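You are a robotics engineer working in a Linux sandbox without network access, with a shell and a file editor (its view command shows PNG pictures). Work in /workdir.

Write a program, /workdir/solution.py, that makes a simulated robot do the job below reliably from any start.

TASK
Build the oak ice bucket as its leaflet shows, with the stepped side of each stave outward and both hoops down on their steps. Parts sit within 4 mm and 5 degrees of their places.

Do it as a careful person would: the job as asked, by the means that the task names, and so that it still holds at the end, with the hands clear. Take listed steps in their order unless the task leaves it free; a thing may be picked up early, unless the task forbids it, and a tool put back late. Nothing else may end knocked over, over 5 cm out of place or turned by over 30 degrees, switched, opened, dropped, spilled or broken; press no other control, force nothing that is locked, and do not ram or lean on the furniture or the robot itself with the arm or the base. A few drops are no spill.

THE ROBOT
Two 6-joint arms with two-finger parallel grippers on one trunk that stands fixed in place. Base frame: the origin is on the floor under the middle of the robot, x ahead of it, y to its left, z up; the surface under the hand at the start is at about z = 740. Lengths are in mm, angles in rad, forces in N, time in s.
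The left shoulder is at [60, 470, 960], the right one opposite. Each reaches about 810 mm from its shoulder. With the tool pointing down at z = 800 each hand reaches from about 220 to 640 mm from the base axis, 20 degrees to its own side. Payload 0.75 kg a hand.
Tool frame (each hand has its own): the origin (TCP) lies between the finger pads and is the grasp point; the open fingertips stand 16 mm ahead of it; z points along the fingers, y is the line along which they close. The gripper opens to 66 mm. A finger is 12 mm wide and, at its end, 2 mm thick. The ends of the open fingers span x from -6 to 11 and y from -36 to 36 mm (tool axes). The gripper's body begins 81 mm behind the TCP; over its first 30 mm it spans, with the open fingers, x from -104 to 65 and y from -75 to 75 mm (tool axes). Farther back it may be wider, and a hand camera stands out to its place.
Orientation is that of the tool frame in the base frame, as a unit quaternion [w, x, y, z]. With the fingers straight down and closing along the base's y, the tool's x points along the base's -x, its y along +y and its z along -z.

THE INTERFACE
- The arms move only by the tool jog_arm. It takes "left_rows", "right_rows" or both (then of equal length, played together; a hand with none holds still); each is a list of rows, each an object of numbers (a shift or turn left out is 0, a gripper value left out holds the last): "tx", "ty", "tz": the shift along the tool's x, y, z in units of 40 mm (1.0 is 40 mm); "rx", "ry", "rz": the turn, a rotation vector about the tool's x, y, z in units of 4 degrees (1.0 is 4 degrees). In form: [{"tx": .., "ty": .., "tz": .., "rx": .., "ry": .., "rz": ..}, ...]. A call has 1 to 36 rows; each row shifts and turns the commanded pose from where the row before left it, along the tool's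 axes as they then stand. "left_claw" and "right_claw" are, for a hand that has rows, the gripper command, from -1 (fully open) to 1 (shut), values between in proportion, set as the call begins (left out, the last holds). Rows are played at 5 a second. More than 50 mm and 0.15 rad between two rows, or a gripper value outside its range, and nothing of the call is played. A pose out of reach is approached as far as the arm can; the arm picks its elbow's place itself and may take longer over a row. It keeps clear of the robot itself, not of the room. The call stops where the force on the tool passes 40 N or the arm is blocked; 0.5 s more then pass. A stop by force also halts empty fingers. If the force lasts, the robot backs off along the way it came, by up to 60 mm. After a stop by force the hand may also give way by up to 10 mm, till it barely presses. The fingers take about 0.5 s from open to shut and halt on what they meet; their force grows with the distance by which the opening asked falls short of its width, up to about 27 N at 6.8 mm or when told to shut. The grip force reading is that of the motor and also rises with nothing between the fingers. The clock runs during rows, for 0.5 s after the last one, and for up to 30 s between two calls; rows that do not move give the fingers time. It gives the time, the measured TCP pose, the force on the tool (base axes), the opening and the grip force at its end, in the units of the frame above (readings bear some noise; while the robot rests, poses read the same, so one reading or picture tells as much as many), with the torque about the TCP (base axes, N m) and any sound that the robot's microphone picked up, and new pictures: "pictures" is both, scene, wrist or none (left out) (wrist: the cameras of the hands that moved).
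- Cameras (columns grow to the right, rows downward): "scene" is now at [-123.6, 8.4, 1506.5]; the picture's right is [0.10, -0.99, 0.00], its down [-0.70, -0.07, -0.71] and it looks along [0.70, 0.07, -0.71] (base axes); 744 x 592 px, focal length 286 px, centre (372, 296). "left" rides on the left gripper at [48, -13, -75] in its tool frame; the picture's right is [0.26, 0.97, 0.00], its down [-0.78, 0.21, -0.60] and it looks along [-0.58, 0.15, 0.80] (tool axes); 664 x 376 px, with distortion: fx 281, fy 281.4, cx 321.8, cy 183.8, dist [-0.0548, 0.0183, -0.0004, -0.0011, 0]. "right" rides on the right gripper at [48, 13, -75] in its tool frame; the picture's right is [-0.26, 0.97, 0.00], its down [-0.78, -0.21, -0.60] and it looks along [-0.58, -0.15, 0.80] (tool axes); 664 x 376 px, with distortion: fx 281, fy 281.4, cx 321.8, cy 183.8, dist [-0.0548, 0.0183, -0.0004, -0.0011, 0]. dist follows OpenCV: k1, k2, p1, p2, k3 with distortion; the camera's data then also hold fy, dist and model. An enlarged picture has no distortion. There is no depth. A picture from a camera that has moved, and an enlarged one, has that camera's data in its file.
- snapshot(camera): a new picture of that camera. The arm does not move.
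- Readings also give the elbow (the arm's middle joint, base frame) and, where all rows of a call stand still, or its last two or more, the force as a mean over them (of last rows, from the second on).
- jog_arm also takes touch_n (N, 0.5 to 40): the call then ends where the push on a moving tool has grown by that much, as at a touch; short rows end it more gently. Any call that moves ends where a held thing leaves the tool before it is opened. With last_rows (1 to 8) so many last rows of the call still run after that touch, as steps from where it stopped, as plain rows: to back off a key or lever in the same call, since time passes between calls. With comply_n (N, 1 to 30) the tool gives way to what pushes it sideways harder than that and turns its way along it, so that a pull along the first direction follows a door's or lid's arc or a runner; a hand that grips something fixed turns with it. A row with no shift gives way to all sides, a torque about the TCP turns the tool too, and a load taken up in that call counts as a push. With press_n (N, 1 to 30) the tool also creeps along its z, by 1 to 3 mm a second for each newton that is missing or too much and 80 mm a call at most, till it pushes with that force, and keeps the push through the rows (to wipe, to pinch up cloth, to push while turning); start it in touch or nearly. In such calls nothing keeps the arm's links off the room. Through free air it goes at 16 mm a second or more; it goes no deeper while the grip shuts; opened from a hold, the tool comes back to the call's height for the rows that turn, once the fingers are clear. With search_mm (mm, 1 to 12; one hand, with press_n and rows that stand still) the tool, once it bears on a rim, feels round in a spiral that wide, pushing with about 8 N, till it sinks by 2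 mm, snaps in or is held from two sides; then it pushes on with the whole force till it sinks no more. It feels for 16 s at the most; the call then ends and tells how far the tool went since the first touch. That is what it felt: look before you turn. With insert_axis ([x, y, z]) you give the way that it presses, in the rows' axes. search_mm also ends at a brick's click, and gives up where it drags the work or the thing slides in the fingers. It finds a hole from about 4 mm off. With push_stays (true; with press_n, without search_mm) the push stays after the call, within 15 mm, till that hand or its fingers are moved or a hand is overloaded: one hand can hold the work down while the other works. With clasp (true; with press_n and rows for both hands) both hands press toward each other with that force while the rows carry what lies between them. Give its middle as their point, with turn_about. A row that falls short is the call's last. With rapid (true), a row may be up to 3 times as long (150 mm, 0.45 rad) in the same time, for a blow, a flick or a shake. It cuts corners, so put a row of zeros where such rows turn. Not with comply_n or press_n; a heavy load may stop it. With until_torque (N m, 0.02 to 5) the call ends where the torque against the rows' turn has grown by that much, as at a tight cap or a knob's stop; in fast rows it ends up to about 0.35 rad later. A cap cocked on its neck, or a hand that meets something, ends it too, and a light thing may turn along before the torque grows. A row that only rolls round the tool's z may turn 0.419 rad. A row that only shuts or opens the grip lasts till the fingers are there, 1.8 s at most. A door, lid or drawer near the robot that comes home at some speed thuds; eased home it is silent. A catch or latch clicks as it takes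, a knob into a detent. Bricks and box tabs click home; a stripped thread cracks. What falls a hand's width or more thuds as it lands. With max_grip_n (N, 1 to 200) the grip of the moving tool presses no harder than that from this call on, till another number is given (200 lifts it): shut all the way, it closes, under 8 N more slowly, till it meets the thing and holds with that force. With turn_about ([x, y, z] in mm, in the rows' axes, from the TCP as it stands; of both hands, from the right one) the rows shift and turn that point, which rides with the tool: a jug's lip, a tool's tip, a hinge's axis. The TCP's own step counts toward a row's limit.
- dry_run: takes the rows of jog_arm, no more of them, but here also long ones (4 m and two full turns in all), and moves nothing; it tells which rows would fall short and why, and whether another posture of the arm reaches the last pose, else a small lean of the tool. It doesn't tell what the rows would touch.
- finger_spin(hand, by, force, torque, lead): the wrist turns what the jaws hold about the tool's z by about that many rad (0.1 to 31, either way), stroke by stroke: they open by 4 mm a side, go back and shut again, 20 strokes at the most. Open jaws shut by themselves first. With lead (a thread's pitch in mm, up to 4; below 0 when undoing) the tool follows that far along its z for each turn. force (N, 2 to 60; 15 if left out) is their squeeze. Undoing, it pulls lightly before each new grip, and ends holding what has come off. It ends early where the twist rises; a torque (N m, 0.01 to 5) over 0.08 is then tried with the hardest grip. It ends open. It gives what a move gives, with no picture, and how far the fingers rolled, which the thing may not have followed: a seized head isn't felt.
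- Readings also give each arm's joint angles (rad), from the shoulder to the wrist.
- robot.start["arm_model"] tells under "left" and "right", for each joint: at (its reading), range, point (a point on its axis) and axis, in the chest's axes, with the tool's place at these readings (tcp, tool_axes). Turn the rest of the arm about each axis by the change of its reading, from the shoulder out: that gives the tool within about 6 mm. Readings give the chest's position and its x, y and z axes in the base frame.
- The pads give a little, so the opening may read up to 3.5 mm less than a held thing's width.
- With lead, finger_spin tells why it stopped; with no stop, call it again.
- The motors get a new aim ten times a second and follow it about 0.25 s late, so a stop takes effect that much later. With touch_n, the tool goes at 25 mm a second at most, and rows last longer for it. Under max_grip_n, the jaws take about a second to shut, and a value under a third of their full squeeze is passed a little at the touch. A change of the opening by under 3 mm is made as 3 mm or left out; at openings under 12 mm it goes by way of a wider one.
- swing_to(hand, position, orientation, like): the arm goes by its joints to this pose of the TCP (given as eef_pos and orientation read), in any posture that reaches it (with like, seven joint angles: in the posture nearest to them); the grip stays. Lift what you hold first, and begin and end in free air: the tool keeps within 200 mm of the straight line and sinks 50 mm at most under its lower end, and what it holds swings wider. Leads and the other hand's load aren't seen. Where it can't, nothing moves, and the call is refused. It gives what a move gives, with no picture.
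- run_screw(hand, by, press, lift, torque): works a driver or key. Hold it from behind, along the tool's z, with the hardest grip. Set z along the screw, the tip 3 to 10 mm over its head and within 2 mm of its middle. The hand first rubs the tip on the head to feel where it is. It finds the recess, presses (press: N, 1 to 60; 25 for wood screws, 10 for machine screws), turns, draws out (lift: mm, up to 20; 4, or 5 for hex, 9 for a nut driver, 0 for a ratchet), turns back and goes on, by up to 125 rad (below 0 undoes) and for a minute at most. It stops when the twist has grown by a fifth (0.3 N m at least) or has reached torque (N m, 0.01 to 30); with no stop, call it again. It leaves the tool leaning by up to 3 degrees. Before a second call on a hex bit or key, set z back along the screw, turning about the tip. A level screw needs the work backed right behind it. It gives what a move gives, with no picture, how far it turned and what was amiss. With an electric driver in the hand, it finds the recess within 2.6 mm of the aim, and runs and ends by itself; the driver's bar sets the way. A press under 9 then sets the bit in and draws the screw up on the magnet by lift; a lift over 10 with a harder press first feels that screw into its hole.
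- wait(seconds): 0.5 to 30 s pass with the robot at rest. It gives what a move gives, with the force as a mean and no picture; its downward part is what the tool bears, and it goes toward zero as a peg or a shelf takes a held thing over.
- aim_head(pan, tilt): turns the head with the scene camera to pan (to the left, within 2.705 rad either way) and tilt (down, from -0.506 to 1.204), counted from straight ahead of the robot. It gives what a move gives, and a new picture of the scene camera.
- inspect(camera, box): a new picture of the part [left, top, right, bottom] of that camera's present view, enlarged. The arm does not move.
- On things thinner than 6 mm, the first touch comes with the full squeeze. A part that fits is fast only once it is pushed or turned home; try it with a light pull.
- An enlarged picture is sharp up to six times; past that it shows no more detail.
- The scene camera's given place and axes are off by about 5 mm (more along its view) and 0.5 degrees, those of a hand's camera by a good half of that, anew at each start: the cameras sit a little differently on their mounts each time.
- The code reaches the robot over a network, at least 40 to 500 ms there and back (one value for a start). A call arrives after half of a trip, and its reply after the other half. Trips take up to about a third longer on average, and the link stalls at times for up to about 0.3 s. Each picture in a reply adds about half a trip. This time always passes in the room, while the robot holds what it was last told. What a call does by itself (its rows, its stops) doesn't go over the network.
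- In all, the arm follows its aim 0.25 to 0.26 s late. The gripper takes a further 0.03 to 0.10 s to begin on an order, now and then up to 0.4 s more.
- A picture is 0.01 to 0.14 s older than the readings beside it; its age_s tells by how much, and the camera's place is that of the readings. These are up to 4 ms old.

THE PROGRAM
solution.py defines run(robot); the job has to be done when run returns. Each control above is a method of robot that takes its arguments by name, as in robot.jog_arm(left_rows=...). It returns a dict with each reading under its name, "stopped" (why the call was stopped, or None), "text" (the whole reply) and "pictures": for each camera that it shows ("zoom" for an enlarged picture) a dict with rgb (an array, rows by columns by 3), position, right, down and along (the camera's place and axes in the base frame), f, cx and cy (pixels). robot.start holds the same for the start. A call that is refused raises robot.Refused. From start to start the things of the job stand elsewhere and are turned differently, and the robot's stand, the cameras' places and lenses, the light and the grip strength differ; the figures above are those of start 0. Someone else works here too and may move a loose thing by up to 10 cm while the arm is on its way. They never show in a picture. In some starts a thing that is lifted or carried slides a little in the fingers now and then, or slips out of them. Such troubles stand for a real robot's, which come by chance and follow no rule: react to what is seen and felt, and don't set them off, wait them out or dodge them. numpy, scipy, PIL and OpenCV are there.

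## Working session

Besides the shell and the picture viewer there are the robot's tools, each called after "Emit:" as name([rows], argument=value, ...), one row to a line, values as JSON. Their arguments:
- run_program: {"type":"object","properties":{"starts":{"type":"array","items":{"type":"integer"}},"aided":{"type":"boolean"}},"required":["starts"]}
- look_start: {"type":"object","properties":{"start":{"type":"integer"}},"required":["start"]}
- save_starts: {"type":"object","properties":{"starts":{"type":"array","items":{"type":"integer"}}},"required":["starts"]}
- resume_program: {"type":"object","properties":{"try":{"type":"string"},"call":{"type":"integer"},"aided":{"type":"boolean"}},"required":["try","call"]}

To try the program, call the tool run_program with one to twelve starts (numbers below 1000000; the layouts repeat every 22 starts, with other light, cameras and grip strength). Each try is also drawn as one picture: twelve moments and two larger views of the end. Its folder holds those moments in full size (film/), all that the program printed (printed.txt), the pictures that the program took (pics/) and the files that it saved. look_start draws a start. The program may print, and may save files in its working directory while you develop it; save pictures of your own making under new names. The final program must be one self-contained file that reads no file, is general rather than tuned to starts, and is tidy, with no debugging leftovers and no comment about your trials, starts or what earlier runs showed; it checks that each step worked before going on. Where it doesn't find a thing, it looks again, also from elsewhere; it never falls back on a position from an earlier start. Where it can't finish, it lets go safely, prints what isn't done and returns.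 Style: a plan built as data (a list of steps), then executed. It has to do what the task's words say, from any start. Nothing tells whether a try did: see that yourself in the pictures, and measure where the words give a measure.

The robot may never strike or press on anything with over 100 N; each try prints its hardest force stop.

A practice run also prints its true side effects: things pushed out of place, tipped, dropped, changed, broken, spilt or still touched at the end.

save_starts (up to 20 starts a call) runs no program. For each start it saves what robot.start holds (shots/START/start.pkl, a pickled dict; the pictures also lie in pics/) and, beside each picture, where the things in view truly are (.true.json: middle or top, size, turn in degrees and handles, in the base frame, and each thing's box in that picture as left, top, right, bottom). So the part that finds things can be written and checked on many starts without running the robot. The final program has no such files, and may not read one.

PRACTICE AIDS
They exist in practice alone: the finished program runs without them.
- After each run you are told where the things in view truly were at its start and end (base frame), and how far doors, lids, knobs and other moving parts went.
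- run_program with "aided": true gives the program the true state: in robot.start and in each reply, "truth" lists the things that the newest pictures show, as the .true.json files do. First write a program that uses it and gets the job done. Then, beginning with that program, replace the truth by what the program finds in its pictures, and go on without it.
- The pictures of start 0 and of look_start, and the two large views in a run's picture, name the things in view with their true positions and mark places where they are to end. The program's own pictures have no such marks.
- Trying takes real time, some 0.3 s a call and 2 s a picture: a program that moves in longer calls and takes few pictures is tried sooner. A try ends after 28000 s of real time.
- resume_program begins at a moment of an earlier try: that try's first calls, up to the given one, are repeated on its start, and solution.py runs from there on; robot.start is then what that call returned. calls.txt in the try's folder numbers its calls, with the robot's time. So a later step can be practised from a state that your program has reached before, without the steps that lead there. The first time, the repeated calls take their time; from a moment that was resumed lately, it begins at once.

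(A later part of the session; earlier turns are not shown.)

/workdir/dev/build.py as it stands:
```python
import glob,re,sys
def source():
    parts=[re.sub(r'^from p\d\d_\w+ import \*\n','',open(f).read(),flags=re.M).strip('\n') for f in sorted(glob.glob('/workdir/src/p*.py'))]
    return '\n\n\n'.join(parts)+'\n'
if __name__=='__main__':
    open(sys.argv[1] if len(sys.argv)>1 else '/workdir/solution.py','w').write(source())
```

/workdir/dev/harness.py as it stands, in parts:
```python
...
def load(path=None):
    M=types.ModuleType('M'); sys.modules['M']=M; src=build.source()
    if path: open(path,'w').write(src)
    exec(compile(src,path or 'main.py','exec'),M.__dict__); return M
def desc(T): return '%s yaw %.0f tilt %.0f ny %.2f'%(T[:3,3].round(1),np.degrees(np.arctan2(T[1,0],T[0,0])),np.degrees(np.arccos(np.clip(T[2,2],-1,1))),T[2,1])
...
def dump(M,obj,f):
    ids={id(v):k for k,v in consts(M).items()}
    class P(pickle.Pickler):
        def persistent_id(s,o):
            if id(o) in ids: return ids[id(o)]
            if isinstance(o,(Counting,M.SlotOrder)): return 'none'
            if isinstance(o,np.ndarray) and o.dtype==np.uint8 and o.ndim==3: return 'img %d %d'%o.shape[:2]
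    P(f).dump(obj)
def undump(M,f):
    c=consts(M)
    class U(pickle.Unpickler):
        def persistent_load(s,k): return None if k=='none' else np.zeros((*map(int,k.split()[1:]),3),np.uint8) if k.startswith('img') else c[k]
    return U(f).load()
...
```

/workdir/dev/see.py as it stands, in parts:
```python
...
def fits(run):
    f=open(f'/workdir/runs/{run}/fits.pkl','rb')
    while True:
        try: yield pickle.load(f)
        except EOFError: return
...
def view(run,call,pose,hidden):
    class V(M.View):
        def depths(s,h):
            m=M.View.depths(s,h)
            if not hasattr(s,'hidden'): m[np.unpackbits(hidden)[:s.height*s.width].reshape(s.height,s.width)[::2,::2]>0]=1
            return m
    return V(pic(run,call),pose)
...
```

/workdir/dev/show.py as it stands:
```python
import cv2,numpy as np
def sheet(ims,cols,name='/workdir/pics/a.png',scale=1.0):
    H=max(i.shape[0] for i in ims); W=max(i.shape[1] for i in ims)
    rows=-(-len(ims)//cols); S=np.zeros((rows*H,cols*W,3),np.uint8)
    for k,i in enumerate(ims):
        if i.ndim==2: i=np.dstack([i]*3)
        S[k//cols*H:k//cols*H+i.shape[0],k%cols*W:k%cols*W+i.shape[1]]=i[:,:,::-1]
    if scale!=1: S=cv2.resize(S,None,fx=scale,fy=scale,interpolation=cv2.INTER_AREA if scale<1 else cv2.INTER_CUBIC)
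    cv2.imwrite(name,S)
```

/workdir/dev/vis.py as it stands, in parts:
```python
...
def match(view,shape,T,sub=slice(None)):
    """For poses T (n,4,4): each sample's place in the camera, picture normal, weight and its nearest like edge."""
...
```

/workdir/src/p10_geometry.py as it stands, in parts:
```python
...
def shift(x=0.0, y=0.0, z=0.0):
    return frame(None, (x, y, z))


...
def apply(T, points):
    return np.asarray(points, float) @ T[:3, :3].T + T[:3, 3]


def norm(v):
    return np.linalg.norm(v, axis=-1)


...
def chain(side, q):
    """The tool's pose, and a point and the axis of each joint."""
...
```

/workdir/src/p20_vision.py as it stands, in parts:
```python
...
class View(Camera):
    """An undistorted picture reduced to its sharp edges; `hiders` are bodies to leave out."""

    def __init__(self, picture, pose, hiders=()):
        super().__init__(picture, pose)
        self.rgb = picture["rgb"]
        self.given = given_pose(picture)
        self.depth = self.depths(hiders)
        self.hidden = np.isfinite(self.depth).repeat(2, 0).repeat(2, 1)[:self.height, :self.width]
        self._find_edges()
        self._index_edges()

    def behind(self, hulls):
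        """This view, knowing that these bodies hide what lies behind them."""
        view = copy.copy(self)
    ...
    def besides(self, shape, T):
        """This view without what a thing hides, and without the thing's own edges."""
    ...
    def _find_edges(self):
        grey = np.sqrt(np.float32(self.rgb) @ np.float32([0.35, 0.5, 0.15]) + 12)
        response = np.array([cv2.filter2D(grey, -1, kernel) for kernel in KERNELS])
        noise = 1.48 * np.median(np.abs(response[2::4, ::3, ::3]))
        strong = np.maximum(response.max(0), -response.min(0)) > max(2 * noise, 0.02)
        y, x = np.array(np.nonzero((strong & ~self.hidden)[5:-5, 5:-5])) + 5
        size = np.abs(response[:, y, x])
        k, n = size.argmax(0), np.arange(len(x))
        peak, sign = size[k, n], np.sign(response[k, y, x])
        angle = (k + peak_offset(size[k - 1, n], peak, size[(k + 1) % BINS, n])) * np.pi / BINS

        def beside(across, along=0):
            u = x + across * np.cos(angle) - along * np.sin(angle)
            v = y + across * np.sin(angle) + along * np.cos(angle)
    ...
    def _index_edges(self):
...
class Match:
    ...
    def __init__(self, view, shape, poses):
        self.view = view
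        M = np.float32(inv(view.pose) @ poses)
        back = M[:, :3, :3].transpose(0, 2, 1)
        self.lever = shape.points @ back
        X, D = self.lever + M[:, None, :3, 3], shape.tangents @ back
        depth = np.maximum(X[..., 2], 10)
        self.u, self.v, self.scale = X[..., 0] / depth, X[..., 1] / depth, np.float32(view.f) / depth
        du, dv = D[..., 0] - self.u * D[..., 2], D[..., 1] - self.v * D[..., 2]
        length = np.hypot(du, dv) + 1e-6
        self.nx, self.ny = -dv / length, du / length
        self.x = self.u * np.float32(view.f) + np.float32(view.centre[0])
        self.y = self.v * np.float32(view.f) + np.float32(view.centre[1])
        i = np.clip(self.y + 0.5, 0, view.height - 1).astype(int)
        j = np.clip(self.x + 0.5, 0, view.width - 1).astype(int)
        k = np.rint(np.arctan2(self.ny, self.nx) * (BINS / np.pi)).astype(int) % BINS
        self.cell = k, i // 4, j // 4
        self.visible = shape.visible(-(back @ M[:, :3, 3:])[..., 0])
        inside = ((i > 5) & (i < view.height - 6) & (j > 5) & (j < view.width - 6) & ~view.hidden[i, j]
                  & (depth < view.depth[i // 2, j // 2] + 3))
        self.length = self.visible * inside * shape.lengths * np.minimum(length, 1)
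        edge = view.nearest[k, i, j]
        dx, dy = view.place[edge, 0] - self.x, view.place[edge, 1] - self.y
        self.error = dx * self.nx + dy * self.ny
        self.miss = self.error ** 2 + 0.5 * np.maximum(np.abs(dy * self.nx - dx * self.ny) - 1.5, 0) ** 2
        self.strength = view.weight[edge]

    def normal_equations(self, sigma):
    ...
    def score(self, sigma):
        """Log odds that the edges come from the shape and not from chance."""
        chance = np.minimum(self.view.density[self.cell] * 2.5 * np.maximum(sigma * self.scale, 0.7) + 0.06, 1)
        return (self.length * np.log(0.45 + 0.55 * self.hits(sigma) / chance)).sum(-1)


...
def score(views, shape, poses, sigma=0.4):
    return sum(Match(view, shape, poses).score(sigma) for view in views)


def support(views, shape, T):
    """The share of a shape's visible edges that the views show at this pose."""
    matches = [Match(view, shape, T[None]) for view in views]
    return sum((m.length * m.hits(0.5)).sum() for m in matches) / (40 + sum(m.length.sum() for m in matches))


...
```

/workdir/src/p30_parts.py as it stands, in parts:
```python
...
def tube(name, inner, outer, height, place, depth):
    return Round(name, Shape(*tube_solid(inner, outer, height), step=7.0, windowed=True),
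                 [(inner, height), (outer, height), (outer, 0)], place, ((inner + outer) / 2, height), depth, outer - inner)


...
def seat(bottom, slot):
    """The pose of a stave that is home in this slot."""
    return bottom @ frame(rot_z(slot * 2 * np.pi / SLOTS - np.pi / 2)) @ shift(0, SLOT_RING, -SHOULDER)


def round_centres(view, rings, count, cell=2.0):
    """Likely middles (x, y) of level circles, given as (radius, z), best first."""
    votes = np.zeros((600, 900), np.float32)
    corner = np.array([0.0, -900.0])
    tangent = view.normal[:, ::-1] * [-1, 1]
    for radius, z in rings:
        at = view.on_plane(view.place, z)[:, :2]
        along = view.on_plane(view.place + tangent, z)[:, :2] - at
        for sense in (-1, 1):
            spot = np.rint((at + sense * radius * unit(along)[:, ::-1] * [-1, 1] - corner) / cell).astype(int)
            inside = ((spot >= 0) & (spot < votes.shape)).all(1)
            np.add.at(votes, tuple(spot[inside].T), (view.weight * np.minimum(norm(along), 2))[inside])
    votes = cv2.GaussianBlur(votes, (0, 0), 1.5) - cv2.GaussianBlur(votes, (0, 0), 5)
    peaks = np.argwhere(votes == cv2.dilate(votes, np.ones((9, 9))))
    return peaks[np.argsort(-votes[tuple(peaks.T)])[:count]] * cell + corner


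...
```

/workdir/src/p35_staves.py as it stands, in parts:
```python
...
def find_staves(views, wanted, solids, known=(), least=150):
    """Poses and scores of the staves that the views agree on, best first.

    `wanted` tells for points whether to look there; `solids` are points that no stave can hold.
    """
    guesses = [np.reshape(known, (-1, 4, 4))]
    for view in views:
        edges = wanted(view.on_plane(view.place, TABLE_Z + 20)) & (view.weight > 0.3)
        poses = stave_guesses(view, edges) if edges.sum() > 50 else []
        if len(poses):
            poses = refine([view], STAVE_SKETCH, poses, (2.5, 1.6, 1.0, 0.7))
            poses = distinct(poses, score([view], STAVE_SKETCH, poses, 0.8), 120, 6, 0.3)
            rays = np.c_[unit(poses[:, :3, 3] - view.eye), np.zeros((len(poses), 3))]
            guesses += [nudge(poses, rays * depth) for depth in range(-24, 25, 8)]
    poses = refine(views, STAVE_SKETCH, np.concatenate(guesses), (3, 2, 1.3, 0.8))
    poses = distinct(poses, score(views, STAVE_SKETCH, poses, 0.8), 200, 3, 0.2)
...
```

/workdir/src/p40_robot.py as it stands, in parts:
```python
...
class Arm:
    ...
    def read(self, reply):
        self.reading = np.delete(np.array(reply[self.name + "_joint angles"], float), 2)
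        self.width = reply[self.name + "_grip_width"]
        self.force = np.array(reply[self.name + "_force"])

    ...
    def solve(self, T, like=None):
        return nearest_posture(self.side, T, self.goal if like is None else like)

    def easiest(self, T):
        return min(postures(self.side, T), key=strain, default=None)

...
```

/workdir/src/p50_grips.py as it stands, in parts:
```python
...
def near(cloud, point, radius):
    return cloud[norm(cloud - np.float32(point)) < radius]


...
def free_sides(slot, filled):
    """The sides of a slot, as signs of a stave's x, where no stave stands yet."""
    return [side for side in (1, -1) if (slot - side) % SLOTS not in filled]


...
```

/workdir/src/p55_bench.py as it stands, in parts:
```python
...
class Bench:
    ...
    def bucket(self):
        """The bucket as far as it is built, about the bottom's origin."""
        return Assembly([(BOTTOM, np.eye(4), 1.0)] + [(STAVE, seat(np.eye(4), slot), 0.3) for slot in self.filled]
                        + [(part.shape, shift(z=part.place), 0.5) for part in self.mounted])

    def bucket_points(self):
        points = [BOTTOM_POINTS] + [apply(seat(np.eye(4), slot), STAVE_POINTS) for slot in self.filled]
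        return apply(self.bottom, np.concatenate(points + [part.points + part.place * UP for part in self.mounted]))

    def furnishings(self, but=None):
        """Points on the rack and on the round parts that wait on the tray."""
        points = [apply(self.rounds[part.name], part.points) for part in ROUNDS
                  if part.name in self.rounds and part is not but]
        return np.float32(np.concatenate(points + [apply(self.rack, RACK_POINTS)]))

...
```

```bash
cd /workdir/dev; head -c 1500 ../runs/019_start2/calls.txt | head -5; sed -n '972,980p' ../runs/019_start2/calls.txt | cut -c1-420; cat > t_signs.py <<'E'
from harness import *
M=load(); globals().update({k:v for k,v in vars(M).items() if not k.startswith('__')})
import re,glob
for d in sorted(glob.glob('/workdir/runs/019_start*')):
    L=open(d+'/trace.txt').read().split('\n')
    for n,l in enumerate(L):
        m=re.match(r'\s*(\d+)\s+\d+ > seat_stave (\w+) (\d+)',l)
        if not m: continue
        rig,bench,_=undump(M,open(f'{d}/ck/{m[1]}.pkl','rb')); arm=rig.arms[m[2]]; slot=int(m[3])
        res=[]
        for l2 in L[n+1:]:
            if 'ckpt' in l2: break
            if '< lower_in' in l2: res.append(l2.split()[4][0])
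        home,free=seat(bench.bottom,slot),free_sides(slot,bench.filled)
        away=home[:3,:3]@{0:[0,2,0],1:[sum(free),.3,0],2:[0,0,0]}[len(free)]
        T=shift(z=17)@home@inv(arm.held); q=arm.easiest(T); a=arm.solve(shift(*3*away+12*UP)@T,q); v=arm.solve(shift(z=12)@T,q)
        if a is None or v is None: continue
        ru=np.minimum(a-q,[1,-0.002,1,1,1,1]); bad=np.sign(ru)!=np.sign(v-q)
        _,P,A=chain(arm.side,q); tip=apply(shift(z=17)@home,TIP); J=np.cross(A,tip-P)
        drift=(J*((v-q)*bad)[:,None]).sum(0)/12*3.5@home[:3,:3]
        if 'F' in res or norm(drift[:2])>.6: print(d[-6:],m[1],arm.name,slot,len(free),''.join(res),'runup',np.degrees(ru),'vert',np.degrees(v-q),'drift',drift)
E
python t_signs.py
```

```text
1 2.3 s swing_to
2 3.3 s swing_to
3 9.7 s jog_arm
4 11.1 s aim_head
5 11.5 s inspect
972 1692.2 s swing_to
973 1693.3 s swing_to
974 1693.5 s inspect
975 1694.2 s inspect
976 1697.5 s jog_arm
977 1701.0 s jog_arm
978 1704.6 s jog_arm
979 1708.1 s jog_arm
980 1712.7 s jog_arm
start0 237 left 2 1 T runup [-0.  -1.3  0.2 -0.   1.1 -0. ] vert [ 0.  -0.4 -1.6 -0.   2.   0. ] drift [ 2.7 -0.5  2.4]
start1 161 right 9 1 T runup [-0.  -1.4  0.3  0.   1.1 -0.1] vert [ 0.  -0.4 -1.6  0.1  2.  -0.1] drift [-2.7 -0.6  2.8]
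start1 260 right 8 1 T runup [ 0.1 -1.3  0.1  0.   1.2  0. ] vert [ 0.  -0.2 -1.9  0.   2.1 -0.2] drift [-2.3 -2.2  3.1]
start1 882 right 3 1 T runup [ 0.2 -1.2  0.1  0.   1.2 -0. ] vert [ 0.  -0.3 -1.7  0.2  2.  -0.5] drift [2.5 1.1 3.2]
start1 944 right 4 1 T runup [ 0.  -1.4  0.4 -0.   1.   0.1] vert [ 0.  -0.3 -1.6 -0.   2.   0.1] drift [ 2.8 -0.4  3. ]
start2 866 right 11 1 T runup [ 0.2 -1.4  0.5  0.   1.  -0. ] vert [ 0.  -0.5 -1.3  0.3  1.8 -0.4] drift [2.1 0.5 2.7]
start2 955 left 0 0 FFFF runup [ 0.6 -1.7  0.1  0.   1.6  0.6] vert [ 0. -1. -1.  0.  2. -0.] drift [-1.6 -1.5  1.3]
start2 1060 left 0 0 FFFF runup [ 0.6 -1.8  0.2 -0.1  1.6  0.7] vert [ 0.  -1.  -0.9 -0.1  2.   0.2] drift [-1.5 -1.5  1.3]
start2 1146 left 0 0 FFFF runup [ 0.6 -1.9  0.2 -0.4  1.5  1.1] vert [ 0.  -1.1 -0.9 -0.3  2.   0.5] drift [-1.4 -1.5  1.3]
start2 1244 left 0 0 FFFT runup [ 0.6 -1.9  0.2 -0.7  1.5  1.4] vert [ 0.  -1.2 -0.9 -0.6  2.   0.9] drift [-1.3 -1.5  1.3]
start3 329 right 11 1 T runup [-0.1 -1.3  0.1  0.   1.2 -0.1] vert [ 0.  -0.5 -1.4  0.   1.9 -0. ] drift [-2.5 -0.   2.1]
start3 386 right 10 1 T runup [ 0.1 -1.3  0.   0.   1.3  0.1] vert [ 0.  -0.7 -1.1  0.   1.8 -0. ] drift [-2.  -1.2  1.7]
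start5 224 right 11 1 T runup [-0.  -1.4  0.3  0.   1.1 -0.1] vert [ 0.  -0.4 -1.6  0.   2.  -0.1] drift [-2.7 -0.6  2.5]
start6 189 left 10 1 T runup [-0.  -1.3  0.1 -0.   1.2 -0. ] vert [ 0.  -0.5 -1.3 -0.   1.9  0. ] drift [ 2.5 -0.6  2. ]
start6 386 right 7 1 FFFF runup [-0.1 -1.3  0.2  0.   1.1 -0.1] vert [ 0.  -0.1 -2.1 -0.   2.2  0. ] drift [-3.4  0.4  3.5]
start6 538 right 7 1 FFFF runup [-0.1 -1.3  0.2  0.   1.2 -0.1] vert [ 0.  -0.5 -1.3 -0.   1.9  0.1] drift [-2.4  0.4  2.4]
start6 678 right 7 1 FT runup [-0.1 -1.3  0.1  0.   1.2 -0.1] vert [ 0.  -0.7 -1.1 -0.1  1.8  0.1] drift [-2.1  0.4  2. ]
start6 760 right 6 1 T runup [ 0.  -1.3  0.1  0.   1.2 -0. ] vert [ 0.  -0.5 -1.4  0.   1.9 -0.1] drift [-2.3 -1.1  2.3]
start6 1219 right 1 1 T runup [ 0.1 -1.3  0.2 -0.   1.1  0.1] vert [ 0.  -0.1 -2.1  0.   2.2 -0. ] drift [3.4 0.3 3.5]
start7 153 left 10 1 T runup [-0.1 -1.3  0.   0.   1.3 -0.1] vert [ 0.  -0.6 -1.3 -0.   1.9  0. ] drift [2.4 0.3 2.1]
start7 196 left 11 1 T runup [ 0.  -1.3  0.1  0.   1.2  0. ] vert [ 0.  -0.5 -1.3  0.   1.9 -0. ] drift [ 2.3 -1.   2. ]
start7 254 right 8 1 T runup [-0.2 -1.4  0.  -0.8  1.3  0.9] vert [ 0.  -1.  -0.7 -1.2  1.5  1.5] drift [-1.4  0.6  1.5]
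start7 328 right 7 1 T runup [-0.  -1.4  0.2  0.   1.2 -0.1] vert [ 0.  -0.5 -1.3  0.   1.9 -0.1] drift [-2.4 -0.6  2.2]
start7 642 right 2 1 T runup [ 0.1 -1.3  0.2 -0.   1.2  0.1] vert [ 0.  -0.4 -1.5 -0.   1.9  0. ] drift [ 2.7 -0.3  2.5]
start7 852 right 3 0 FFT runup [ 0.5 -1.5  0.4 -0.   1.1  0.5] vert [ 0.  -0.5 -1.4 -0.   1.9  0. ] drift [ 2.1 -1.6  2.2]
start8 134 left 2 1 T runup [-0.  -1.3  0.2  0.   1.1 -0. ] vert [ 0.  -0.3 -1.7  0.   2.  -0.1] drift [ 2.8 -0.7  2.8]
start8 270 right 11 1 T runup [-0.1 -1.2  0.   0.   1.2 -0.1] vert [ 0.  -0.4 -1.5 -0.   1.9  0.1] drift [-2.7  0.5  2.5]
start8 326 right 10 1 T runup [ 0.  -1.3  0.2 -0.   1.2  0. ] vert [ 0.  -0.4 -1.5 -0.   1.9  0. ] drift [-2.5 -0.9  2.2]
start8 471 left 3 1 T runup [ 0.1 -1.2  0.   0.   1.2  0.2] vert [ 0.  -0.3 -1.8 -0.   2.1  0. ] drift [ 2.2 -2.2  2.7]
start8 599 right 5 1 T runup [ 0.1 -1.3  0.1 -0.   1.2  0.1] vert [ 0.  -0.5 -1.3  0.   1.9 -0. ] drift [2.5 0.1 2.2]
start9 248 left 1 1 FT runup [-0.1 -1.3  0.1  0.   1.2 -0.1] vert [ 0.  -0.5 -1.4 -0.   1.9  0. ] drift [2.6 0.2 2.3]
start9 314 left 2 1 T runup [ 0.1 -1.3  0.2  0.   1.2  0. ] vert [ 0.  -0.5 -1.4  0.   1.9 -0. ] drift [ 2.3 -1.1  2. ]
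start9 388 right 10 1 T runup [-0.  -1.3  0.2  0.   1.2 -0.1] vert [ 0.  -0.5 -1.4  0.   1.9 -0. ] drift [-2.5 -0.5  2.3]
start9 470 right 9 1 T runup [ 0.1 -1.3  0.   0.   1.2  0.1] vert [ 0.  -0.5 -1.4 -0.   1.9  0. ] drift [-2.  -1.7  2.1]
```

```bash
cd /workdir; cp -r src src_019; python - <<'E'
import re
def sub(f,a,b,n=1):
    s=open(f).read(); assert s.count(a)==n,(f,a,s.count(a)); open(f,'w').write(s.replace(a,b))
f='src/p20_vision.py'
sub(f,'''    """An undistorted picture reduced to its sharp edges; `hiders` are bodies to leave out."""
''','''    """An undistorted picture reduced to its sharp edges; `hiders` are bodies that hide what lies behind them."""
''')
sub(f,'''        self._find_edges()
        self._index_edges()
''','''        self._find_edges()
        self._index_edges()
        self.edge_depth = self.depth[self.pixel[:, 1] // 2, self.pixel[:, 0] // 2]
        self.clear = np.isinf(self.edge_depth)
''')
sub(f,"np.nonzero((strong & ~self.hidden)[5:-5, 5:-5])","np.nonzero(strong[5:-5, 5:-5])")
sub(f,'''        inside = ((i > 5) & (i < view.height - 6) & (j > 5) & (j < view.width - 6) & ~view.hidden[i, j]
''','''        inside = ((i > 5) & (i < view.height - 6) & (j > 5) & (j < view.width - 6)
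''')
sub(f,"        self.strength = view.weight[edge]\n","        self.strength = view.weight[edge] * (depth < view.edge_depth[edge] + 3)\n")
f='src/p30_parts.py'
sub(f,"np.add.at(votes, tuple(spot[inside].T), (view.weight * np.minimum(norm(along), 2))[inside])","np.add.at(votes, tuple(spot[inside].T), (view.clear * view.weight * np.minimum(norm(along), 2))[inside])")
sub(f,'''                 [(inner, height), (outer, height), (outer, 0)], place, ((inner + outer) / 2, height), depth, outer - inner)''','''                 [(inner, height), (outer, height), (outer, 0)], place, ((inner + outer) / 2, height), depth,
                 outer - inner)''')
f='src/p35_staves.py'
sub(f,"& (view.weight > 0.3)","& view.clear & (view.weight > 0.3)")
E
cat dev/exp.py dev/det.py | head -150; cat dev/t_cross.py
```

```text
from dbg import *
from p50_grips import *
def parkq(arm): return arm.easiest(frame(DOWN,[300,540*arm.side,1100]))
class Rec(Rig):
    def __init__(s,robot): super().__init__(robot); s.log=[]; s.moves=[]; s.truth=robot.start.get('truth')
    def call(s,c,**a):
        r=super().call(c,**a)
        s.moves.append(dict(c=c,t=r['t'],stop=r['stopped'],**{n:(x.command.copy(),x.reading.copy(),x.goal.copy(),x.trend.copy(),np.r_[x.force,r[n+'_torque']],x.bias.copy(),x.offset.copy()) for n,x in s.arms.items()})); return r
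    def keep(s,v,tag,**k):
        s.log.append(dict(tag=tag,pic=dict(jpg=cv2.imencode('.png',v.rgb)[1],f=v.f,cx=v.centre[0]+.5,cy=v.centre[1]+.5),hidden=np.packbits(v.hidden),pose=v.pose,given=v.given,tools={n:a.pose for n,a in s.arms.items()},widths={n:a.width for n,a in s.arms.items()},**k)); return v
    def save(s,**k): pickle.dump((s.log,s.moves,dict(k,truth=s.truth,arms={n:(a.offset,a.mount) for n,a in s.arms.items()})),open('log.pkl','wb'))
def setup(robot,n=8):
    g=Rec(robot); W=wall(CLEAR_X-30)
    for a in g.arms.values(): g.anchor(a,a.goal)
    g.follow({a:joint_way(a.side,a.goal,parkq(a)) for a in g.arms.values()}); g.turn_head(.1,.8); g.truth=g.reply.get('truth')
    v=g.look('scene',drum([490,10],260,740,770)); B,s=find_bottom(v)
    sv=g.look('scene',drum(B[:3,3],100,740,770)); Bs,s=find_bottom(sv); B=frame(rot_z(heading(Bs[:,0])),[*Bs[:2,3],766])
    S=[]
    for a in g.arms.values():
        for q in telling_postures(a,B[:3,3],n):
            g.travel(a,q,W,CLEAR_Z); v=g.look(a.name,drum(B[:3,3],105,740,790)); T,s=find_bottom(v)
            if s>600: S.append((a,a.reading,v.given,inv(v.pose)@T))
        g.travel(a,parkq(a),W,CLEAR_Z)
    B,mis=calibrate(S,B); print('cal',len(S),mis.max().round(1),desc(B),'t=%.0f cpu %.0f'%(g.reply['t'],time.process_time()))
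    for a in g.arms.values(): a.goal=a.goal+a.offset
    k=np.round((heading(B[:,0])-heading(Bs[:,0]))/(np.pi/6)); g.head_error=inv(sv.given)@B@inv(Bs@frame(rot_z(k*np.pi/6)))@sv.pose
    return g,B
from vis import *
STAVE=Shape(*stave_parts(G),thin=1.3); 
def coarse_parts(g):
    lines,hulls=stave_parts(g); out=[]
    for pts,n in lines:
        if len(pts)==5 and abs(pts[0][2]-pts[2][2])<1e-6 and not np.allclose(pts[0],pts[-1]): pts=pts[::2]
        out+=[([a,b],n) for a,b in zip(pts[:-1],pts[1:]) if np.linalg.norm(np.subtract(a,b))>6]
    return out,hulls
ROUGH=Shape(*coarse_parts(G),step=13.,thin=2.5)
def templates():
    out=[]
    for beta in np.radians([0,14,25,33,40,46,52,57,62,67,-14,-25,-33,-40,-46,-52,-57,-62,-67]):
        for rho in np.arange(16)*np.pi/8:
            R=Ry(np.pi/2-beta)@Rz(rho); P=ROUGH.P@R.T; D=ROUGH.D@R.T; w=ROUGH.visible(R[2]*1e4)*ROUGH.L*np.hypot(D[:,0],D[:,1]); i=np.nonzero(w>2)[0]
            mid=np.abs(ROUGH.P[:,2])<20
            for j in (np.argmin(np.where(mid,P[:,1],99)),np.argmax(np.where(mid,P[:,1],-99))):
                A=frame(R,-R@[*ROUGH.P[j,:2],0])
                out.append((beta,A,np.float32(np.c_[tf(A,ROUGH.P[i]),np.ones(len(i))].T),np.rint(np.arctan2(D[i,1],D[i,0])*BINS/np.pi).astype(np.int32),np.float32(w[i])))
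    return out
TEMPLATES=templates()
def odds_maps(view,sg):
    out=np.zeros((BINS,view.h//2+1,view.w//2+1),np.float32); y,x=np.mgrid[0:view.h:2,0:view.w:2]
    for k in range(BINS):
        e=view.near[k,::2,::2]; hit=view.wt[e]*np.exp(-0.5*((view.xy[e,0]-x)**2+(view.xy[e,1]-y)**2)/sg**2)
        bg=cv2.GaussianBlur(hit,(0,0),2.5*sg); out[k,:e.shape[0],:e.shape[1]]=np.log(0.45+0.55*hit/(bg*.8+0.15))*~view.hidden[::2,::2]
    out[:,[0,-1]]=out[:,:,[0,-1]]=-0.2
    return out
def anchors(view,px,keep):
    """Points on long straight edges, a few millimetres apart."""
    t=np.c_[-view.nrm[:,1],view.nrm[:,0]]; k=np.rint(view.ang*BINS/np.pi).astype(int)%BINS; q=np.zeros(len(t)); d=np.zeros(t.shape)
    for s in np.linspace(-10,10,8)*px:
        p=view.xy+t*s; e=view.near[k,np.clip(p[:,1]+.5,0,view.h-1).astype(int),np.clip(p[:,0]+.5,0,view.w-1).astype(int)]
        w=view.wt[e]*(np.linalg.norm(view.xy[e]-p,axis=1)<1+.08*abs(s)); q+=w/8; d+=(w*s)[:,None]*(view.xy[e]-view.xy)
    i=np.nonzero((q>0.6)&keep)[0]; i=i[np.argsort(-q[i])]; cell=np.c_[view.xy[i]//(4*px),k[i]//4].astype(int)
    i=i[np.unique(cell,axis=0,return_index=True)[1]]
    return view.xy[i],d[i]/np.linalg.norm(d[i],axis=1)[:,None]
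def seeds(view,keep,count=1500,table=740):
    mid=view.on_plane(view.xy[keep].mean(0),table+25); px=view.f/((mid-view.pose[:3,3])@view.pose[:3,2])
    xy,t=anchors(view,px,keep); xy=np.r_[xy,xy]; t=np.r_[t,-t]; maps=odds_maps(view,1.7*px); _,H,W=maps.shape; flat=np.concatenate([maps]*3).ravel()
    ez=-view.rays(xy); ex=view.rays(xy+t)+ez; ex-=ez*(ex*ez).sum(1)[:,None]; ex/=np.linalg.norm(ex,axis=1)[:,None]
    F=np.tile(np.eye(4),(len(xy),1,1)); F[:,:3,:3]=np.stack([ex,np.cross(ez,ex),ez],-1)
    k0=np.rint(np.arctan2(t[:,0],-t[:,1])*BINS/np.pi).astype(np.int32)%BINS+BINS
    Kp=np.array([[view.f/2,0,view.c[0]/2+.5],[0,view.f/2,view.c[1]/2+.5],[0,0,1]])@inv(view.pose)[:3]
    found=[]
    for beta in sorted({tp[0] for tp in TEMPLATES}):
        up=np.cos(beta)*ex[:,2]+np.sin(beta)*ez[:,2]; i=np.nonzero((np.abs(up)<0.55)|(up>0.88))[0]
        if not len(i): continue
        Fi=F[i]; Fi[:,:3,3]=view.on_plane(xy[i],table+18+52*np.abs(up[i])); Q=np.float32(Kp@Fi).transpose(1,0,2).reshape(-1,4)
        group=[tp for tp in TEMPLATES if tp[0]==beta]; S=[]
        for _,A,P,k,w in group:
            x,y,z=(Q@P).reshape(3,len(i),-1)
            idx=np.clip(y/z,0,H-1).astype(np.int32)*W+np.clip(x/z,0,W-1).astype(np.int32)+(k0[i,None]*(H*W)-k*(H*W))
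            S.append(flat.take(idx,mode='clip')@w)
        S=np.array(S); j=S.argmax(0); found.append((S.max(0)-25*np.minimum(np.abs(up[i]),1-np.abs(up[i])),Fi@np.array([tp[1] for tp in group])[j]))
    s=np.concatenate([f[0] for f in found]); T=np.concatenate([f[1] for f in found]); o=np.argsort(-s)[:count*12]; T=T[o]
    cell=np.unique(view.project(T[:,:3,3])//(25*px),axis=0,return_inverse=True)[1].ravel(); rank=np.zeros(len(T),int); seen={}
    for n,c in enumerate(cell): rank[n]=seen[c]=seen.get(c,-1)+1
    return T[rank<25][:count]
def distinct(view,T,s,count,mm=4,rad=0.25):
    o=np.argsort(-s); T=T[o]; d=T[:,:3,3]-view.pose[:3,3]; p=d/np.linalg.norm(d,axis=1)[:,None]*np.linalg.norm(d,axis=1).mean(); out=[]; alive=np.ones(len(T),bool)
    while alive.any() and len(out)<count:
        i=alive.argmax(); out.append(i); alive&=(np.linalg.norm(p-p[i],axis=1)>mm)|(np.linalg.norm(T[:,:3,:3]-T[i,:3,:3],axis=(1,2))>rad*1.41)
    return T[out],s[o][out]
def outline(view,T,shape=None):
    im=np.zeros((view.h,view.w),np.uint8)
    for h in (shape or STAVE).hulls: cv2.fillConvexPoly(im,np.int32(cv2.convexHull(np.float32(view.project(tf(T,h))))*8),1,shift=3)
    return im
def clutter(view,T):
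    """Length of sharp edge that crosses each stave's face and is not its own."""
    m=match(view,STAVE,T); out=np.zeros(len(T))
    for n in range(len(T)):
        px=view.f*m['iz'][n].mean(); pts=np.c_[m['px'][n],m['py'][n]]; lo,hi=pts.min(0),pts.max(0)
        i=np.nonzero((view.xy>lo).all(1)&(view.xy<hi).all(1))[0]
        body=STAVE.P[:,2]>G['z0']-1; hull=cv2.convexHull(np.float32(pts[body]))[:,0]; d=np.roll(hull,-1,0)-hull; d/=np.linalg.norm(d,axis=1)[:,None]+1e-9
        i=i[(((view.xy[i,None]-hull)*np.c_[-d[:,1],d[:,0]]).sum(2)>2.5*px).all(1)]
        v=m['vis'][n]; q=view.xy[i,None]-pts[v]; a=q[...,0]*m['nx'][n,v]+q[...,1]*m['ny'][n,v]; b=q[...,0]*m['ny'][n,v]-q[...,1]*m['nx'][n,v]
        i=i[~((np.abs(a)<1+.8*px)&(np.abs(b)<3*px+1)).any(1)]
        axis=unit(np.diff(view.project(tf(T[n],[[0,0,0],[0,0,9]])),axis=0)[0]); grain=np.abs(view.nrm[i]@axis)<.15
        c=view.contrast[i]/np.where(grain,.55,.2); out[n]=(view.wt[i]*c*c/(1+c*c)).sum()/px
    return out
def detect(view,keep=None,rng=np.random.default_rng(0)):
    keep=np.ones(len(view.xy),bool) if keep is None else keep
    T=seeds(view,keep); T=refine([view],ROUGH,T,(2.5,1.8,1.2,.9,.7)); T,s=distinct(view,T,score(view,ROUGH,T,.8),250)
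    T=refine([view],STAVE,T,(1,.7,.5)); s=score(view,STAVE,T,.5)-clutter(view,T); T,s=distinct(view,T,s,40,12,.7)
    out=[]
    for t in T:
        C=np.repeat(t[None],14,0); ray=unit(t[:3,3]-view.pose[:3,3]); x=rng.normal(size=(14,6))*[1,1,1,.04,.04,.04]; x[:,:3]+=ray*rng.normal(size=(14,1))*15; x[:,3:]+=t[:3,2]*rng.normal(size=(14,1))*.15; x[0]=0
        C=refine([view],STAVE,nudge(C,x),(1.5,1,.7,.5,.4)); s=score(view,STAVE,C,.4); c=C[s.argmax()]; k=clutter(view,c[None])[0]; out.append((s.max()-k,k,c))
    out.sort(key=lambda o:-o[0]); res=[]; masks=[]
    for s,k,T in out:
        m=outline(view,T)
        if all((m&q).sum()<.5*min(m.sum(),q.sum()) for q in masks): res.append((s,k,T)); masks.append(m)
    return res
def desc(T): return '%s yaw %4d tilt %3d ny %.2f'%(T[:3,3].round(),np.degrees(np.arctan2(T[1,0],T[0,0])),np.degrees(np.arccos(T[2,2])),T[2,1])
if __name__=='__main__':
    from show import *
    import pickle,time
    out=[]
    for s,i in ((1,3),(2,3),(1,4),(0,5)):
        L=pickle.load(open(f'../runs/005_start{s}/log.pkl','rb')); v=View(L[i]['pic']); t=time.time()
        P=v.on_plane(v.xy,760); c=L[0]['truth'][0]['centre']; keep=(P[:,0]>220)&(P[:,0]<780)&(np.hypot(P[:,0]-c[0],P[:,1]-c[1])>85)
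        R=detect(v,keep); print(time.time()-t,[(int(r[0]),int(r[1])) for r in R])
        im=draw(v,[(STAVE,r[2]) for r in R if r[0]>60])
        for r in R:
            if r[0]>60: cv2.putText(im,str(int(r[0])),tuple(np.int32(v.project(r[2][:3,3]))-[12,0]),0,.4,(0,0,0),1)
        out.append(im)
    sheet(out,2); im=cv2.imread('/workdir/pics/a.png'); cv2.imwrite('/workdir/pics/a.png',im[:970])
from see import *
cross=np.abs(M.STAVE.tangents[:,2])<0.7
def feats(views,T):
    ms=[M.Match(v,M.STAVE,T[None]) for v in views]
    out=[]
    for sel in (~cross,cross):
        out+= [sum((m.length*m.hits(.5))[0,sel].sum() for m in ms)/(20+sum(m.length[0,sel].sum() for m in ms))]
    sc=0
    for m in ms:
        chance = np.minimum(m.view.density[m.cell] * 2.5 * np.maximum(.4 * m.scale, 0.7) + 0.06, 1)
        sc+=(m.length*np.log(.45+.55*m.hits(.4)/chance))[0,cross].sum()
    return out+[sc,sum(m.length[0,cross].sum() for m in ms)]
if __name__=='__main__':
  rows=[]
  for k in (0,1,2,3,5,6,7,8,9):
    run=f'019_start{k}'; tr=[l.split() for l in open(f'/workdir/runs/{run}/trace.txt')]
    for f in fits(run):
        if f['who']=='take_stave':
            c=f['views'][0][0]; nxt=next((l for l in tr if l and l[0].isdigit() and int(l[0])>=c and l[2] in('shut','PRINT')),None)
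            ok=nxt[2]=='shut' and float(nxt[4])>2.5
            rows.append((ok,k,c,f['share'],*feats([view(run,*f['views'][0])],f['T']),f['T'][:3,3].round()))
  pickle.dump(rows,open('/tmp/rows.pkl','wb'))
  T=[r for r in rows if r[0]]; F=[r for r in rows if not r[0]]
  print(len(T),len(F))
  for r in sorted(T,key=lambda r:r[5])[:10]: print('T',r[1],r[2],'%.2f long %.2f cross %.2f sc %.0f len %.0f'%r[3:8],r[8])
  for r in sorted(F,key=lambda r:-r[5])[:14]: print('F',r[1],r[2],'%.2f long %.2f cross %.2f sc %.0f len %.0f'%r[3:8],r[8])
```

```bash
cd /workdir/dev; cat > t_slid.py <<'E'
from see import *
globals().update({k:v for k,v in vars(M).items() if not k.startswith('__') and k not in('load','view','shape','pic')})
rows=[]
for k in map(int,sys.argv[2:]):
    run=f'019_start{k}'; cks=sorted(int(c[:-4]) for c in os.listdir(f'/workdir/runs/{run}/ck')); S=[]
    F=list(fits(run)); good=[f['T'] for f in F if f['who']=='take_stave' and f['share']>.69]
    for f in F:
        if f['who']!='survey': continue
        c=f['views'][-1][0]; ck=[x for x in cks if x>=c]
        if not ck: continue
        rig,bench,_=undump(M,open(f'/workdir/runs/{run}/ck/{ck[0]}.pkl','rb'))
        V=[view(run,*v).besides(RACK,bench.rack).besides(bench.bucket(),bench.bottom) for v in f['views']]
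        base=np.r_[bench.furnishings(),bench.bucket_points()]
        for n,(T,p) in enumerate(zip(f['T'],f['share'])):
            sl=score(V,STAVE,np.array([T@shift(z=d) for d in (0,-40,40,-70,70,-110,110)]))
            each=[score([v],STAVE,T[None])[0] for v in V]
            S.append(dict(k=k,c=c,T=T,p=p,sl=sl,each=each,sup=support(V,STAVE,T),base=np.float32(near(base,T[:3,3],80)),others=[P for P in f['T'] if P is not T],filled=len(bench.filled)))
            V=[v.besides(STAVE,T) for v in V]
    good+=[s['T'] for s in S if s['p']>400]
    for s in S: s['true']=any(norm((s['T']-G)[:3,3])<9 for G in good)
    rows+=S
pickle.dump(rows,open(sys.argv[1],'wb'))
E
(python t_slid.py /tmp/a.pkl 0 1 2 3 5 & python t_slid.py /tmp/b.pkl 6 7 8 9; wait) 2>&1 | tail; python - <<'E'
import sys; sys.path.insert(0,'/workdir/dev')
from harness import *
R=pickle.load(open('/tmp/a.pkl','rb'))+pickle.load(open('/tmp/b.pkl','rb'))
print(len(R),sum(r['true'] for r in R))
for r in sorted([r for r in R if not r['true']],key=lambda r:-r['p'])[:45]: print('F',r['k'],r['c'],int(r['p']),r['sl'].astype(int),np.int32(r['each']),'%.2f'%r['sup'],desc(r['T']))
for r in sorted([r for r in R if r['true']],key=lambda r:r['p']-max(0,r['sl'][3:5].max()))[:25]: print('T',r['k'],r['c'],int(r['p']),r['sl'].astype(int),np.int32(r['each']),'%.2f'%r['sup'],desc(r['T']))
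E
```

```text
1194 752
F 2 404 353 [ 337 -125 -274 -206 -318 -326 -344] [278  59   0] 0.61 [554.9 308.3 764.8] yaw 80 tilt 109 ny 0.94
F 8 372 353 [343 199 189 117 188  62 172] [140  83 119] 0.54 [680.3 -28.9 755.5] yaw -16 tilt 93 ny -0.74
F 8 683 350 [337 137 216 124 166  94 -70] [ 91 138 107] 0.51 [672.5 -23.8 762.4] yaw 145 tilt 77 ny -0.76
F 0 140 339 [ 321 -393 -311 -634 -358 -910 -415] [366   5 -49] 0.54 [615.2 396.9 759.9] yaw 144 tilt 96 ny 0.82
F 8 704 317 [308 177 208  88 160 -51  71] [104 113  90] 0.52 [681.9 -15.1 755.3] yaw 174 tilt 91 ny -0.77
F 0 275 316 [ 301 -315 -190 -532 -190 -530 -248] [299  11  -9] 0.52 [617.8 398.  757.1] yaw 145 tilt 96 ny 0.83
F 2 332 307 [ 307 -162 -201 -334 -231 -493 -231] [307   0   0] 0.64 [546.1 304.4 774.3] yaw 81 tilt 110 ny 0.94
F 7 96 301 [ 292 -259 -194 -388 -243 -504 -167] [342   0 -50] 0.50 [666.1 146.3 761.4] yaw 77 tilt 94 ny 1.00
F 8 861 291 [274 189 144 164 214 113 194] [150  57  66] 0.52 [688.  -20.3 749.7] yaw -20 tilt 95 ny -0.73
F 8 430 286 [285 143 166 153 183 148 187] [173 111   0] 0.56 [686.  -19.8 751.6] yaw 169 tilt 89 ny -0.74
F 1 1016 279 [279 157 180  55 167  -6 115] [279   0   0] 0.69 [256.7 410.7 780. ] yaw -149 tilt 115 ny -0.74
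F 6 151 275 [275 -28 -28 -52 -38 -16   0] [275   0   0] 0.70 [662.9  99.9 741.3] yaw -164 tilt 91 ny -1.00
F 3 581 274 [274 213 182 210 187 208 217] [274   0   0] 0.58 [215.  278.7 772. ] yaw -139 tilt 83 ny 0.16
F 1 1080 269 [ 269   89   53   82 -100   18 -119] [ 86   0 183] 0.53 [464.2 601.  763.9] yaw 93 tilt 99 ny 0.91
F 7 522 267 [267 137 193  37 168  -3 128] [267   0   0] 0.70 [252.2 344.4 799.9] yaw -159 tilt 106 ny -0.75
F 2 262 264 [ 264 -135 -168 -199 -162 -399 -127] [264   0   0] 0.60 [553.  307.3 767. ] yaw 80 tilt 110 ny 0.94
F 8 767 261 [246 195  78 102  54  70 -24] [105  65  76] 0.51 [676.4 -10.6 760.8] yaw -6 tilt 88 ny -0.77
F 3 716 257 [255 166 150 143 180 151 191] [235   0  20] 0.55 [211.4 277.6 780.1] yaw 16 tilt 92 ny 0.16
F 9 70 256 [256 170 157  90 120   0  82] [256   0   0] 0.66 [212.   31.7 765.9] yaw -12 tilt 98 ny -0.71
F 0 70 255 [255 159 166  82 104   0  54] [255   0   0] 0.66 [318.7  38.6 763.9] yaw -3 tilt 93 ny -0.83
F 8 372 254 [ 254    6  -68  -71 -356    0 -690] [106   0 147] 0.50 [778.7 159.2 770. ] yaw 48 tilt 100 ny -0.16
F 7 688 253 [ 253  181  -84   99 -334    0 -469] [139   0 114] 0.57 [812.5 164.6 802.6] yaw 9 tilt 152 ny -0.12
F 9 705 252 [ 252   72  116   -1   -6    0 -110] [252   0   0] 0.65 [182.3 519.3 818.3] yaw 93 tilt 117 ny 0.07
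F 0 140 252 [252 148 147  84 117   0  53] [252   0   0] 0.66 [325.9  54.  751.8] yaw -1 tilt 91 ny -0.83
F 8 725 251 [244 162 137 155  72  80  15] [ 71 121  51] 0.52 [673.6 -32.3 760. ] yaw -9 tilt 90 ny -0.78
F 9 783 251 [ 223   76  174   61    8    0 -221] [80 91 51] 0.62 [660.7 160.8 766.9] yaw 176 tilt 92 ny 0.66
F 3 243 249 [249  80 156   9 170   0 207] [249   0   0] 0.60 [215.9 407.9 771.8] yaw 31 tilt 95 ny 0.15
F 6 1156 249 [ 249   75  -38   18 -234    0 -507] [  0   0 249] 0.64 [ 610.  1242.1  805.9] yaw 68 tilt 146 ny -0.23
F 1 1016 249 [ 249   82 -185   21 -599    0 -910] [153  26  69] 0.52 [788.7 282.6 795.3] yaw 15 tilt 151 ny -0.14
F 6 1125 248 [ 239  103  137   58   20 -115  -89] [167   0  72] 0.46 [ 527.7 1035.9  757. ] yaw 12 tilt 96 ny 0.64
F 8 69 248 [232  93  92  29  17  -9  21] [124 109   0] 0.54 [679.5 -28.4 755.4] yaw -18 tilt 95 ny -0.78
F 9 636 247 [ 247   61  108    1  -44    0 -180] [247   0   0] 0.68 [185.2 519.8 811.8] yaw 94 tilt 119 ny 0.07
F 1 769 245 [ 241 -199 -131 -251 -274 -236 -201] [229   0  11] 0.58 [537.3 415.1 765.3] yaw 2 tilt 95 ny -0.99
F 3 600 245 [245 190 169 179 175 107 218] [245   0   0] 0.57 [213.  277.1 776.5] yaw -140 tilt 83 ny 0.16
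F 8 744 243 [223  99 185 113 144  40 131] [84 74 64] 0.48 [676.1 -25.2 759.2] yaw 175 tilt 92 ny -0.76
F 1 1125 243 [ 243   19  158 -133  160 -256  104] [243   0   0] 0.51 [268.9 515.  769.8] yaw -174 tilt 92 ny -0.48
F 9 783 241 [ 241   71  104   -2  -42    0 -186] [241   0   0] 0.66 [187.4 522.  806.7] yaw 95 tilt 121 ny 0.07
F 3 419 241 [241 133 160 106 173 160 235] [241   0   0] 0.55 [214.8 279.9 772.4] yaw -144 tilt 84 ny 0.15
F 3 654 239 [239 156 180 159 142 162  91] [239   0   0] 0.57 [212.4 278.7 777.8] yaw 26 tilt 94 ny 0.16
F 3 419 238 [238 172 118  70  10 -21 -77] [238   0   0] 0.54 [215.  407.2 773.9] yaw -132 tilt 81 ny 0.15
F 7 753 237 [ 233  148  -36  133 -375   57 -659] [137  78  17] 0.47 [812.  164.1 805.8] yaw 9 tilt 148 ny -0.12
F 1 918 235 [235 188 214 126 217  43 166] [243  -8   0] 0.60 [274.3 281.6 758.2] yaw 1 tilt 90 ny -0.48
F 3 170 235 [235  69 168   6 172   0 178] [235   0   0] 0.61 [216.1 408.3 771.4] yaw 51 tilt 100 ny 0.15
F 8 843 235 [229 210  77 105  55 110   9] [106  74  49] 0.52 [674.2 -20.7 761.2] yaw -9 tilt 90 ny -0.78
F 9 520 234 [ 234  117  -28  107 -217   77 -293] [105 113  15] 0.52 [670.9 201.  757.4] yaw -12 tilt 96 ny -0.75
T 6 977 127 [ 127  -95  -11 -128    0 -240    0] [127   0   0] 0.53 [626.3 242.  766.8] yaw -59 tilt 108 ny -0.95
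T 1 328 135 [ 135 -108    0 -163    0 -238    0] [135   0   0] 0.63 [697.5 409.3 756. ] yaw 87 tilt 89 ny 0.25
T 1 397 146 [ 146 -101    0 -162    0 -278    0] [146   0   0] 0.63 [699.9 409.6 754.5] yaw 92 tilt 88 ny 0.20
T 6 916 177 [ 177 -109  -60 -262  -49 -233    0] [177   0   0] 0.60 [626.2 241.9 765. ] yaw -60 tilt 110 ny -0.94
T 8 78 186 [ 186 -589 -397 -797 -562 -862 -579] [110  52  24] 0.38 [432.4 272.5 768.9] yaw 8 tilt 87 ny 0.13
T 3 600 200 [ 200 -307 -140 -262 -248 -473 -251] [204   0  -4] 0.59 [460.2 369.7 747.7] yaw 121 tilt 90 ny 1.00
T 1 529 201 [ 183  -85 -228 -138 -341 -108 -348] [106  51  25] 0.54 [530.4 323.9 764.9] yaw -162 tilt 83 ny 0.83
T 1 328 202 [ 197 -266  -78 -398 -110 -650  -48] [199  -2   0] 0.51 [597.4 307.5 770.3] yaw -102 tilt 93 ny -1.00
T 1 397 202 [ 202  -45 -147  -39 -296   -2 -450] [202   0   0] 0.55 [578.3 240.9 770.2] yaw 78 tilt 90 ny -1.00
T 3 509 203 [ 203 -198 -139 -236 -262 -251 -278] [203   0   0] 0.61 [461.6 370.4 746.5] yaw 121 tilt 89 ny 1.00
T 7 753 218 [ 218  -38 -101    0 -310    0 -501] [218   0   0] 0.72 [445.9 129.8 749.2] yaw 80 tilt 91 ny 1.00
T 1 328 223 [ 223 -265 -203 -217 -366 -174 -518] [184  39   0] 0.48 [579.5 242.  769. ] yaw 78 tilt 90 ny -1.00
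T 1 298 226 [ 226 -157    0 -271    0 -275    0] [194  31   0] 0.52 [697.2 410.3 755.2] yaw 84 tilt 90 ny 0.28
T 1 397 226 [ 225 -268  -36 -365  -89 -543  -52] [190   0  35] 0.51 [594.6 306.6 772.5] yaw -102 tilt 93 ny -1.00
T 3 304 233 [ 229 -293 -304 -485 -275 -544 -239] [ 36 195  -2] 0.42 [504.2 306.4 756.9] yaw 177 tilt 90 ny -1.00
T 1 397 239 [ 231 -257 -364 -235 -544 -220 -494] [-60 172 119] 0.46 [542.7 420.  755.8] yaw 2 tilt 95 ny -0.99
T 3 600 246 [ 246 -103    2 -207  -64 -309 -132] [246   0   0] 0.62 [501.6 304.7 759.8] yaw 176 tilt 90 ny -1.00
T 5 331 247 [ 247  -32  -91 -140  -19 -223    0] [247   0   0] 0.67 [653.7 428.1 742.4] yaw 102 tilt 89 ny 1.00
T 3 654 251 [ 251 -553 -343 -746 -349 -654 -355] [-15 110 156] 0.43 [507.3 305.9 756. ] yaw 177 tilt 91 ny -1.00
T 1 298 251 [ 251 -173 -385 -135 -531  -49 -712] [-98 320  29] 0.47 [528.7 324.1 764.5] yaw -161 tilt 82 ny 0.86
T 2 637 256 [ 256  -54  -19 -212  -70 -294   -8] [256   0   0] 0.68 [549.2 505.2 757.5] yaw 94 tilt 89 ny 0.27
T 1 458 257 [ 257 -295 -413 -337 -604 -279 -516] [-157  288  125] 0.47 [529.6 323.  764.7] yaw -161 tilt 82 ny 0.86
T 7 603 257 [ 257  -73 -177  -59 -290   -5 -267] [  0 257   0] 0.62 [682.5 143.2 743.7] yaw 78 tilt 92 ny 1.00
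T 1 458 257 [ 257 -141  -61 -248    0 -526    0] [257   0   0] 0.70 [698.5 410.5 754.3] yaw 84 tilt 90 ny 0.26
T 5 142 260 [ 260  -87  -25 -178  -83 -370  -64] [260   0   0] 0.61 [602.6 385.4 758.9] yaw -98 tilt 92 ny -0.59
```

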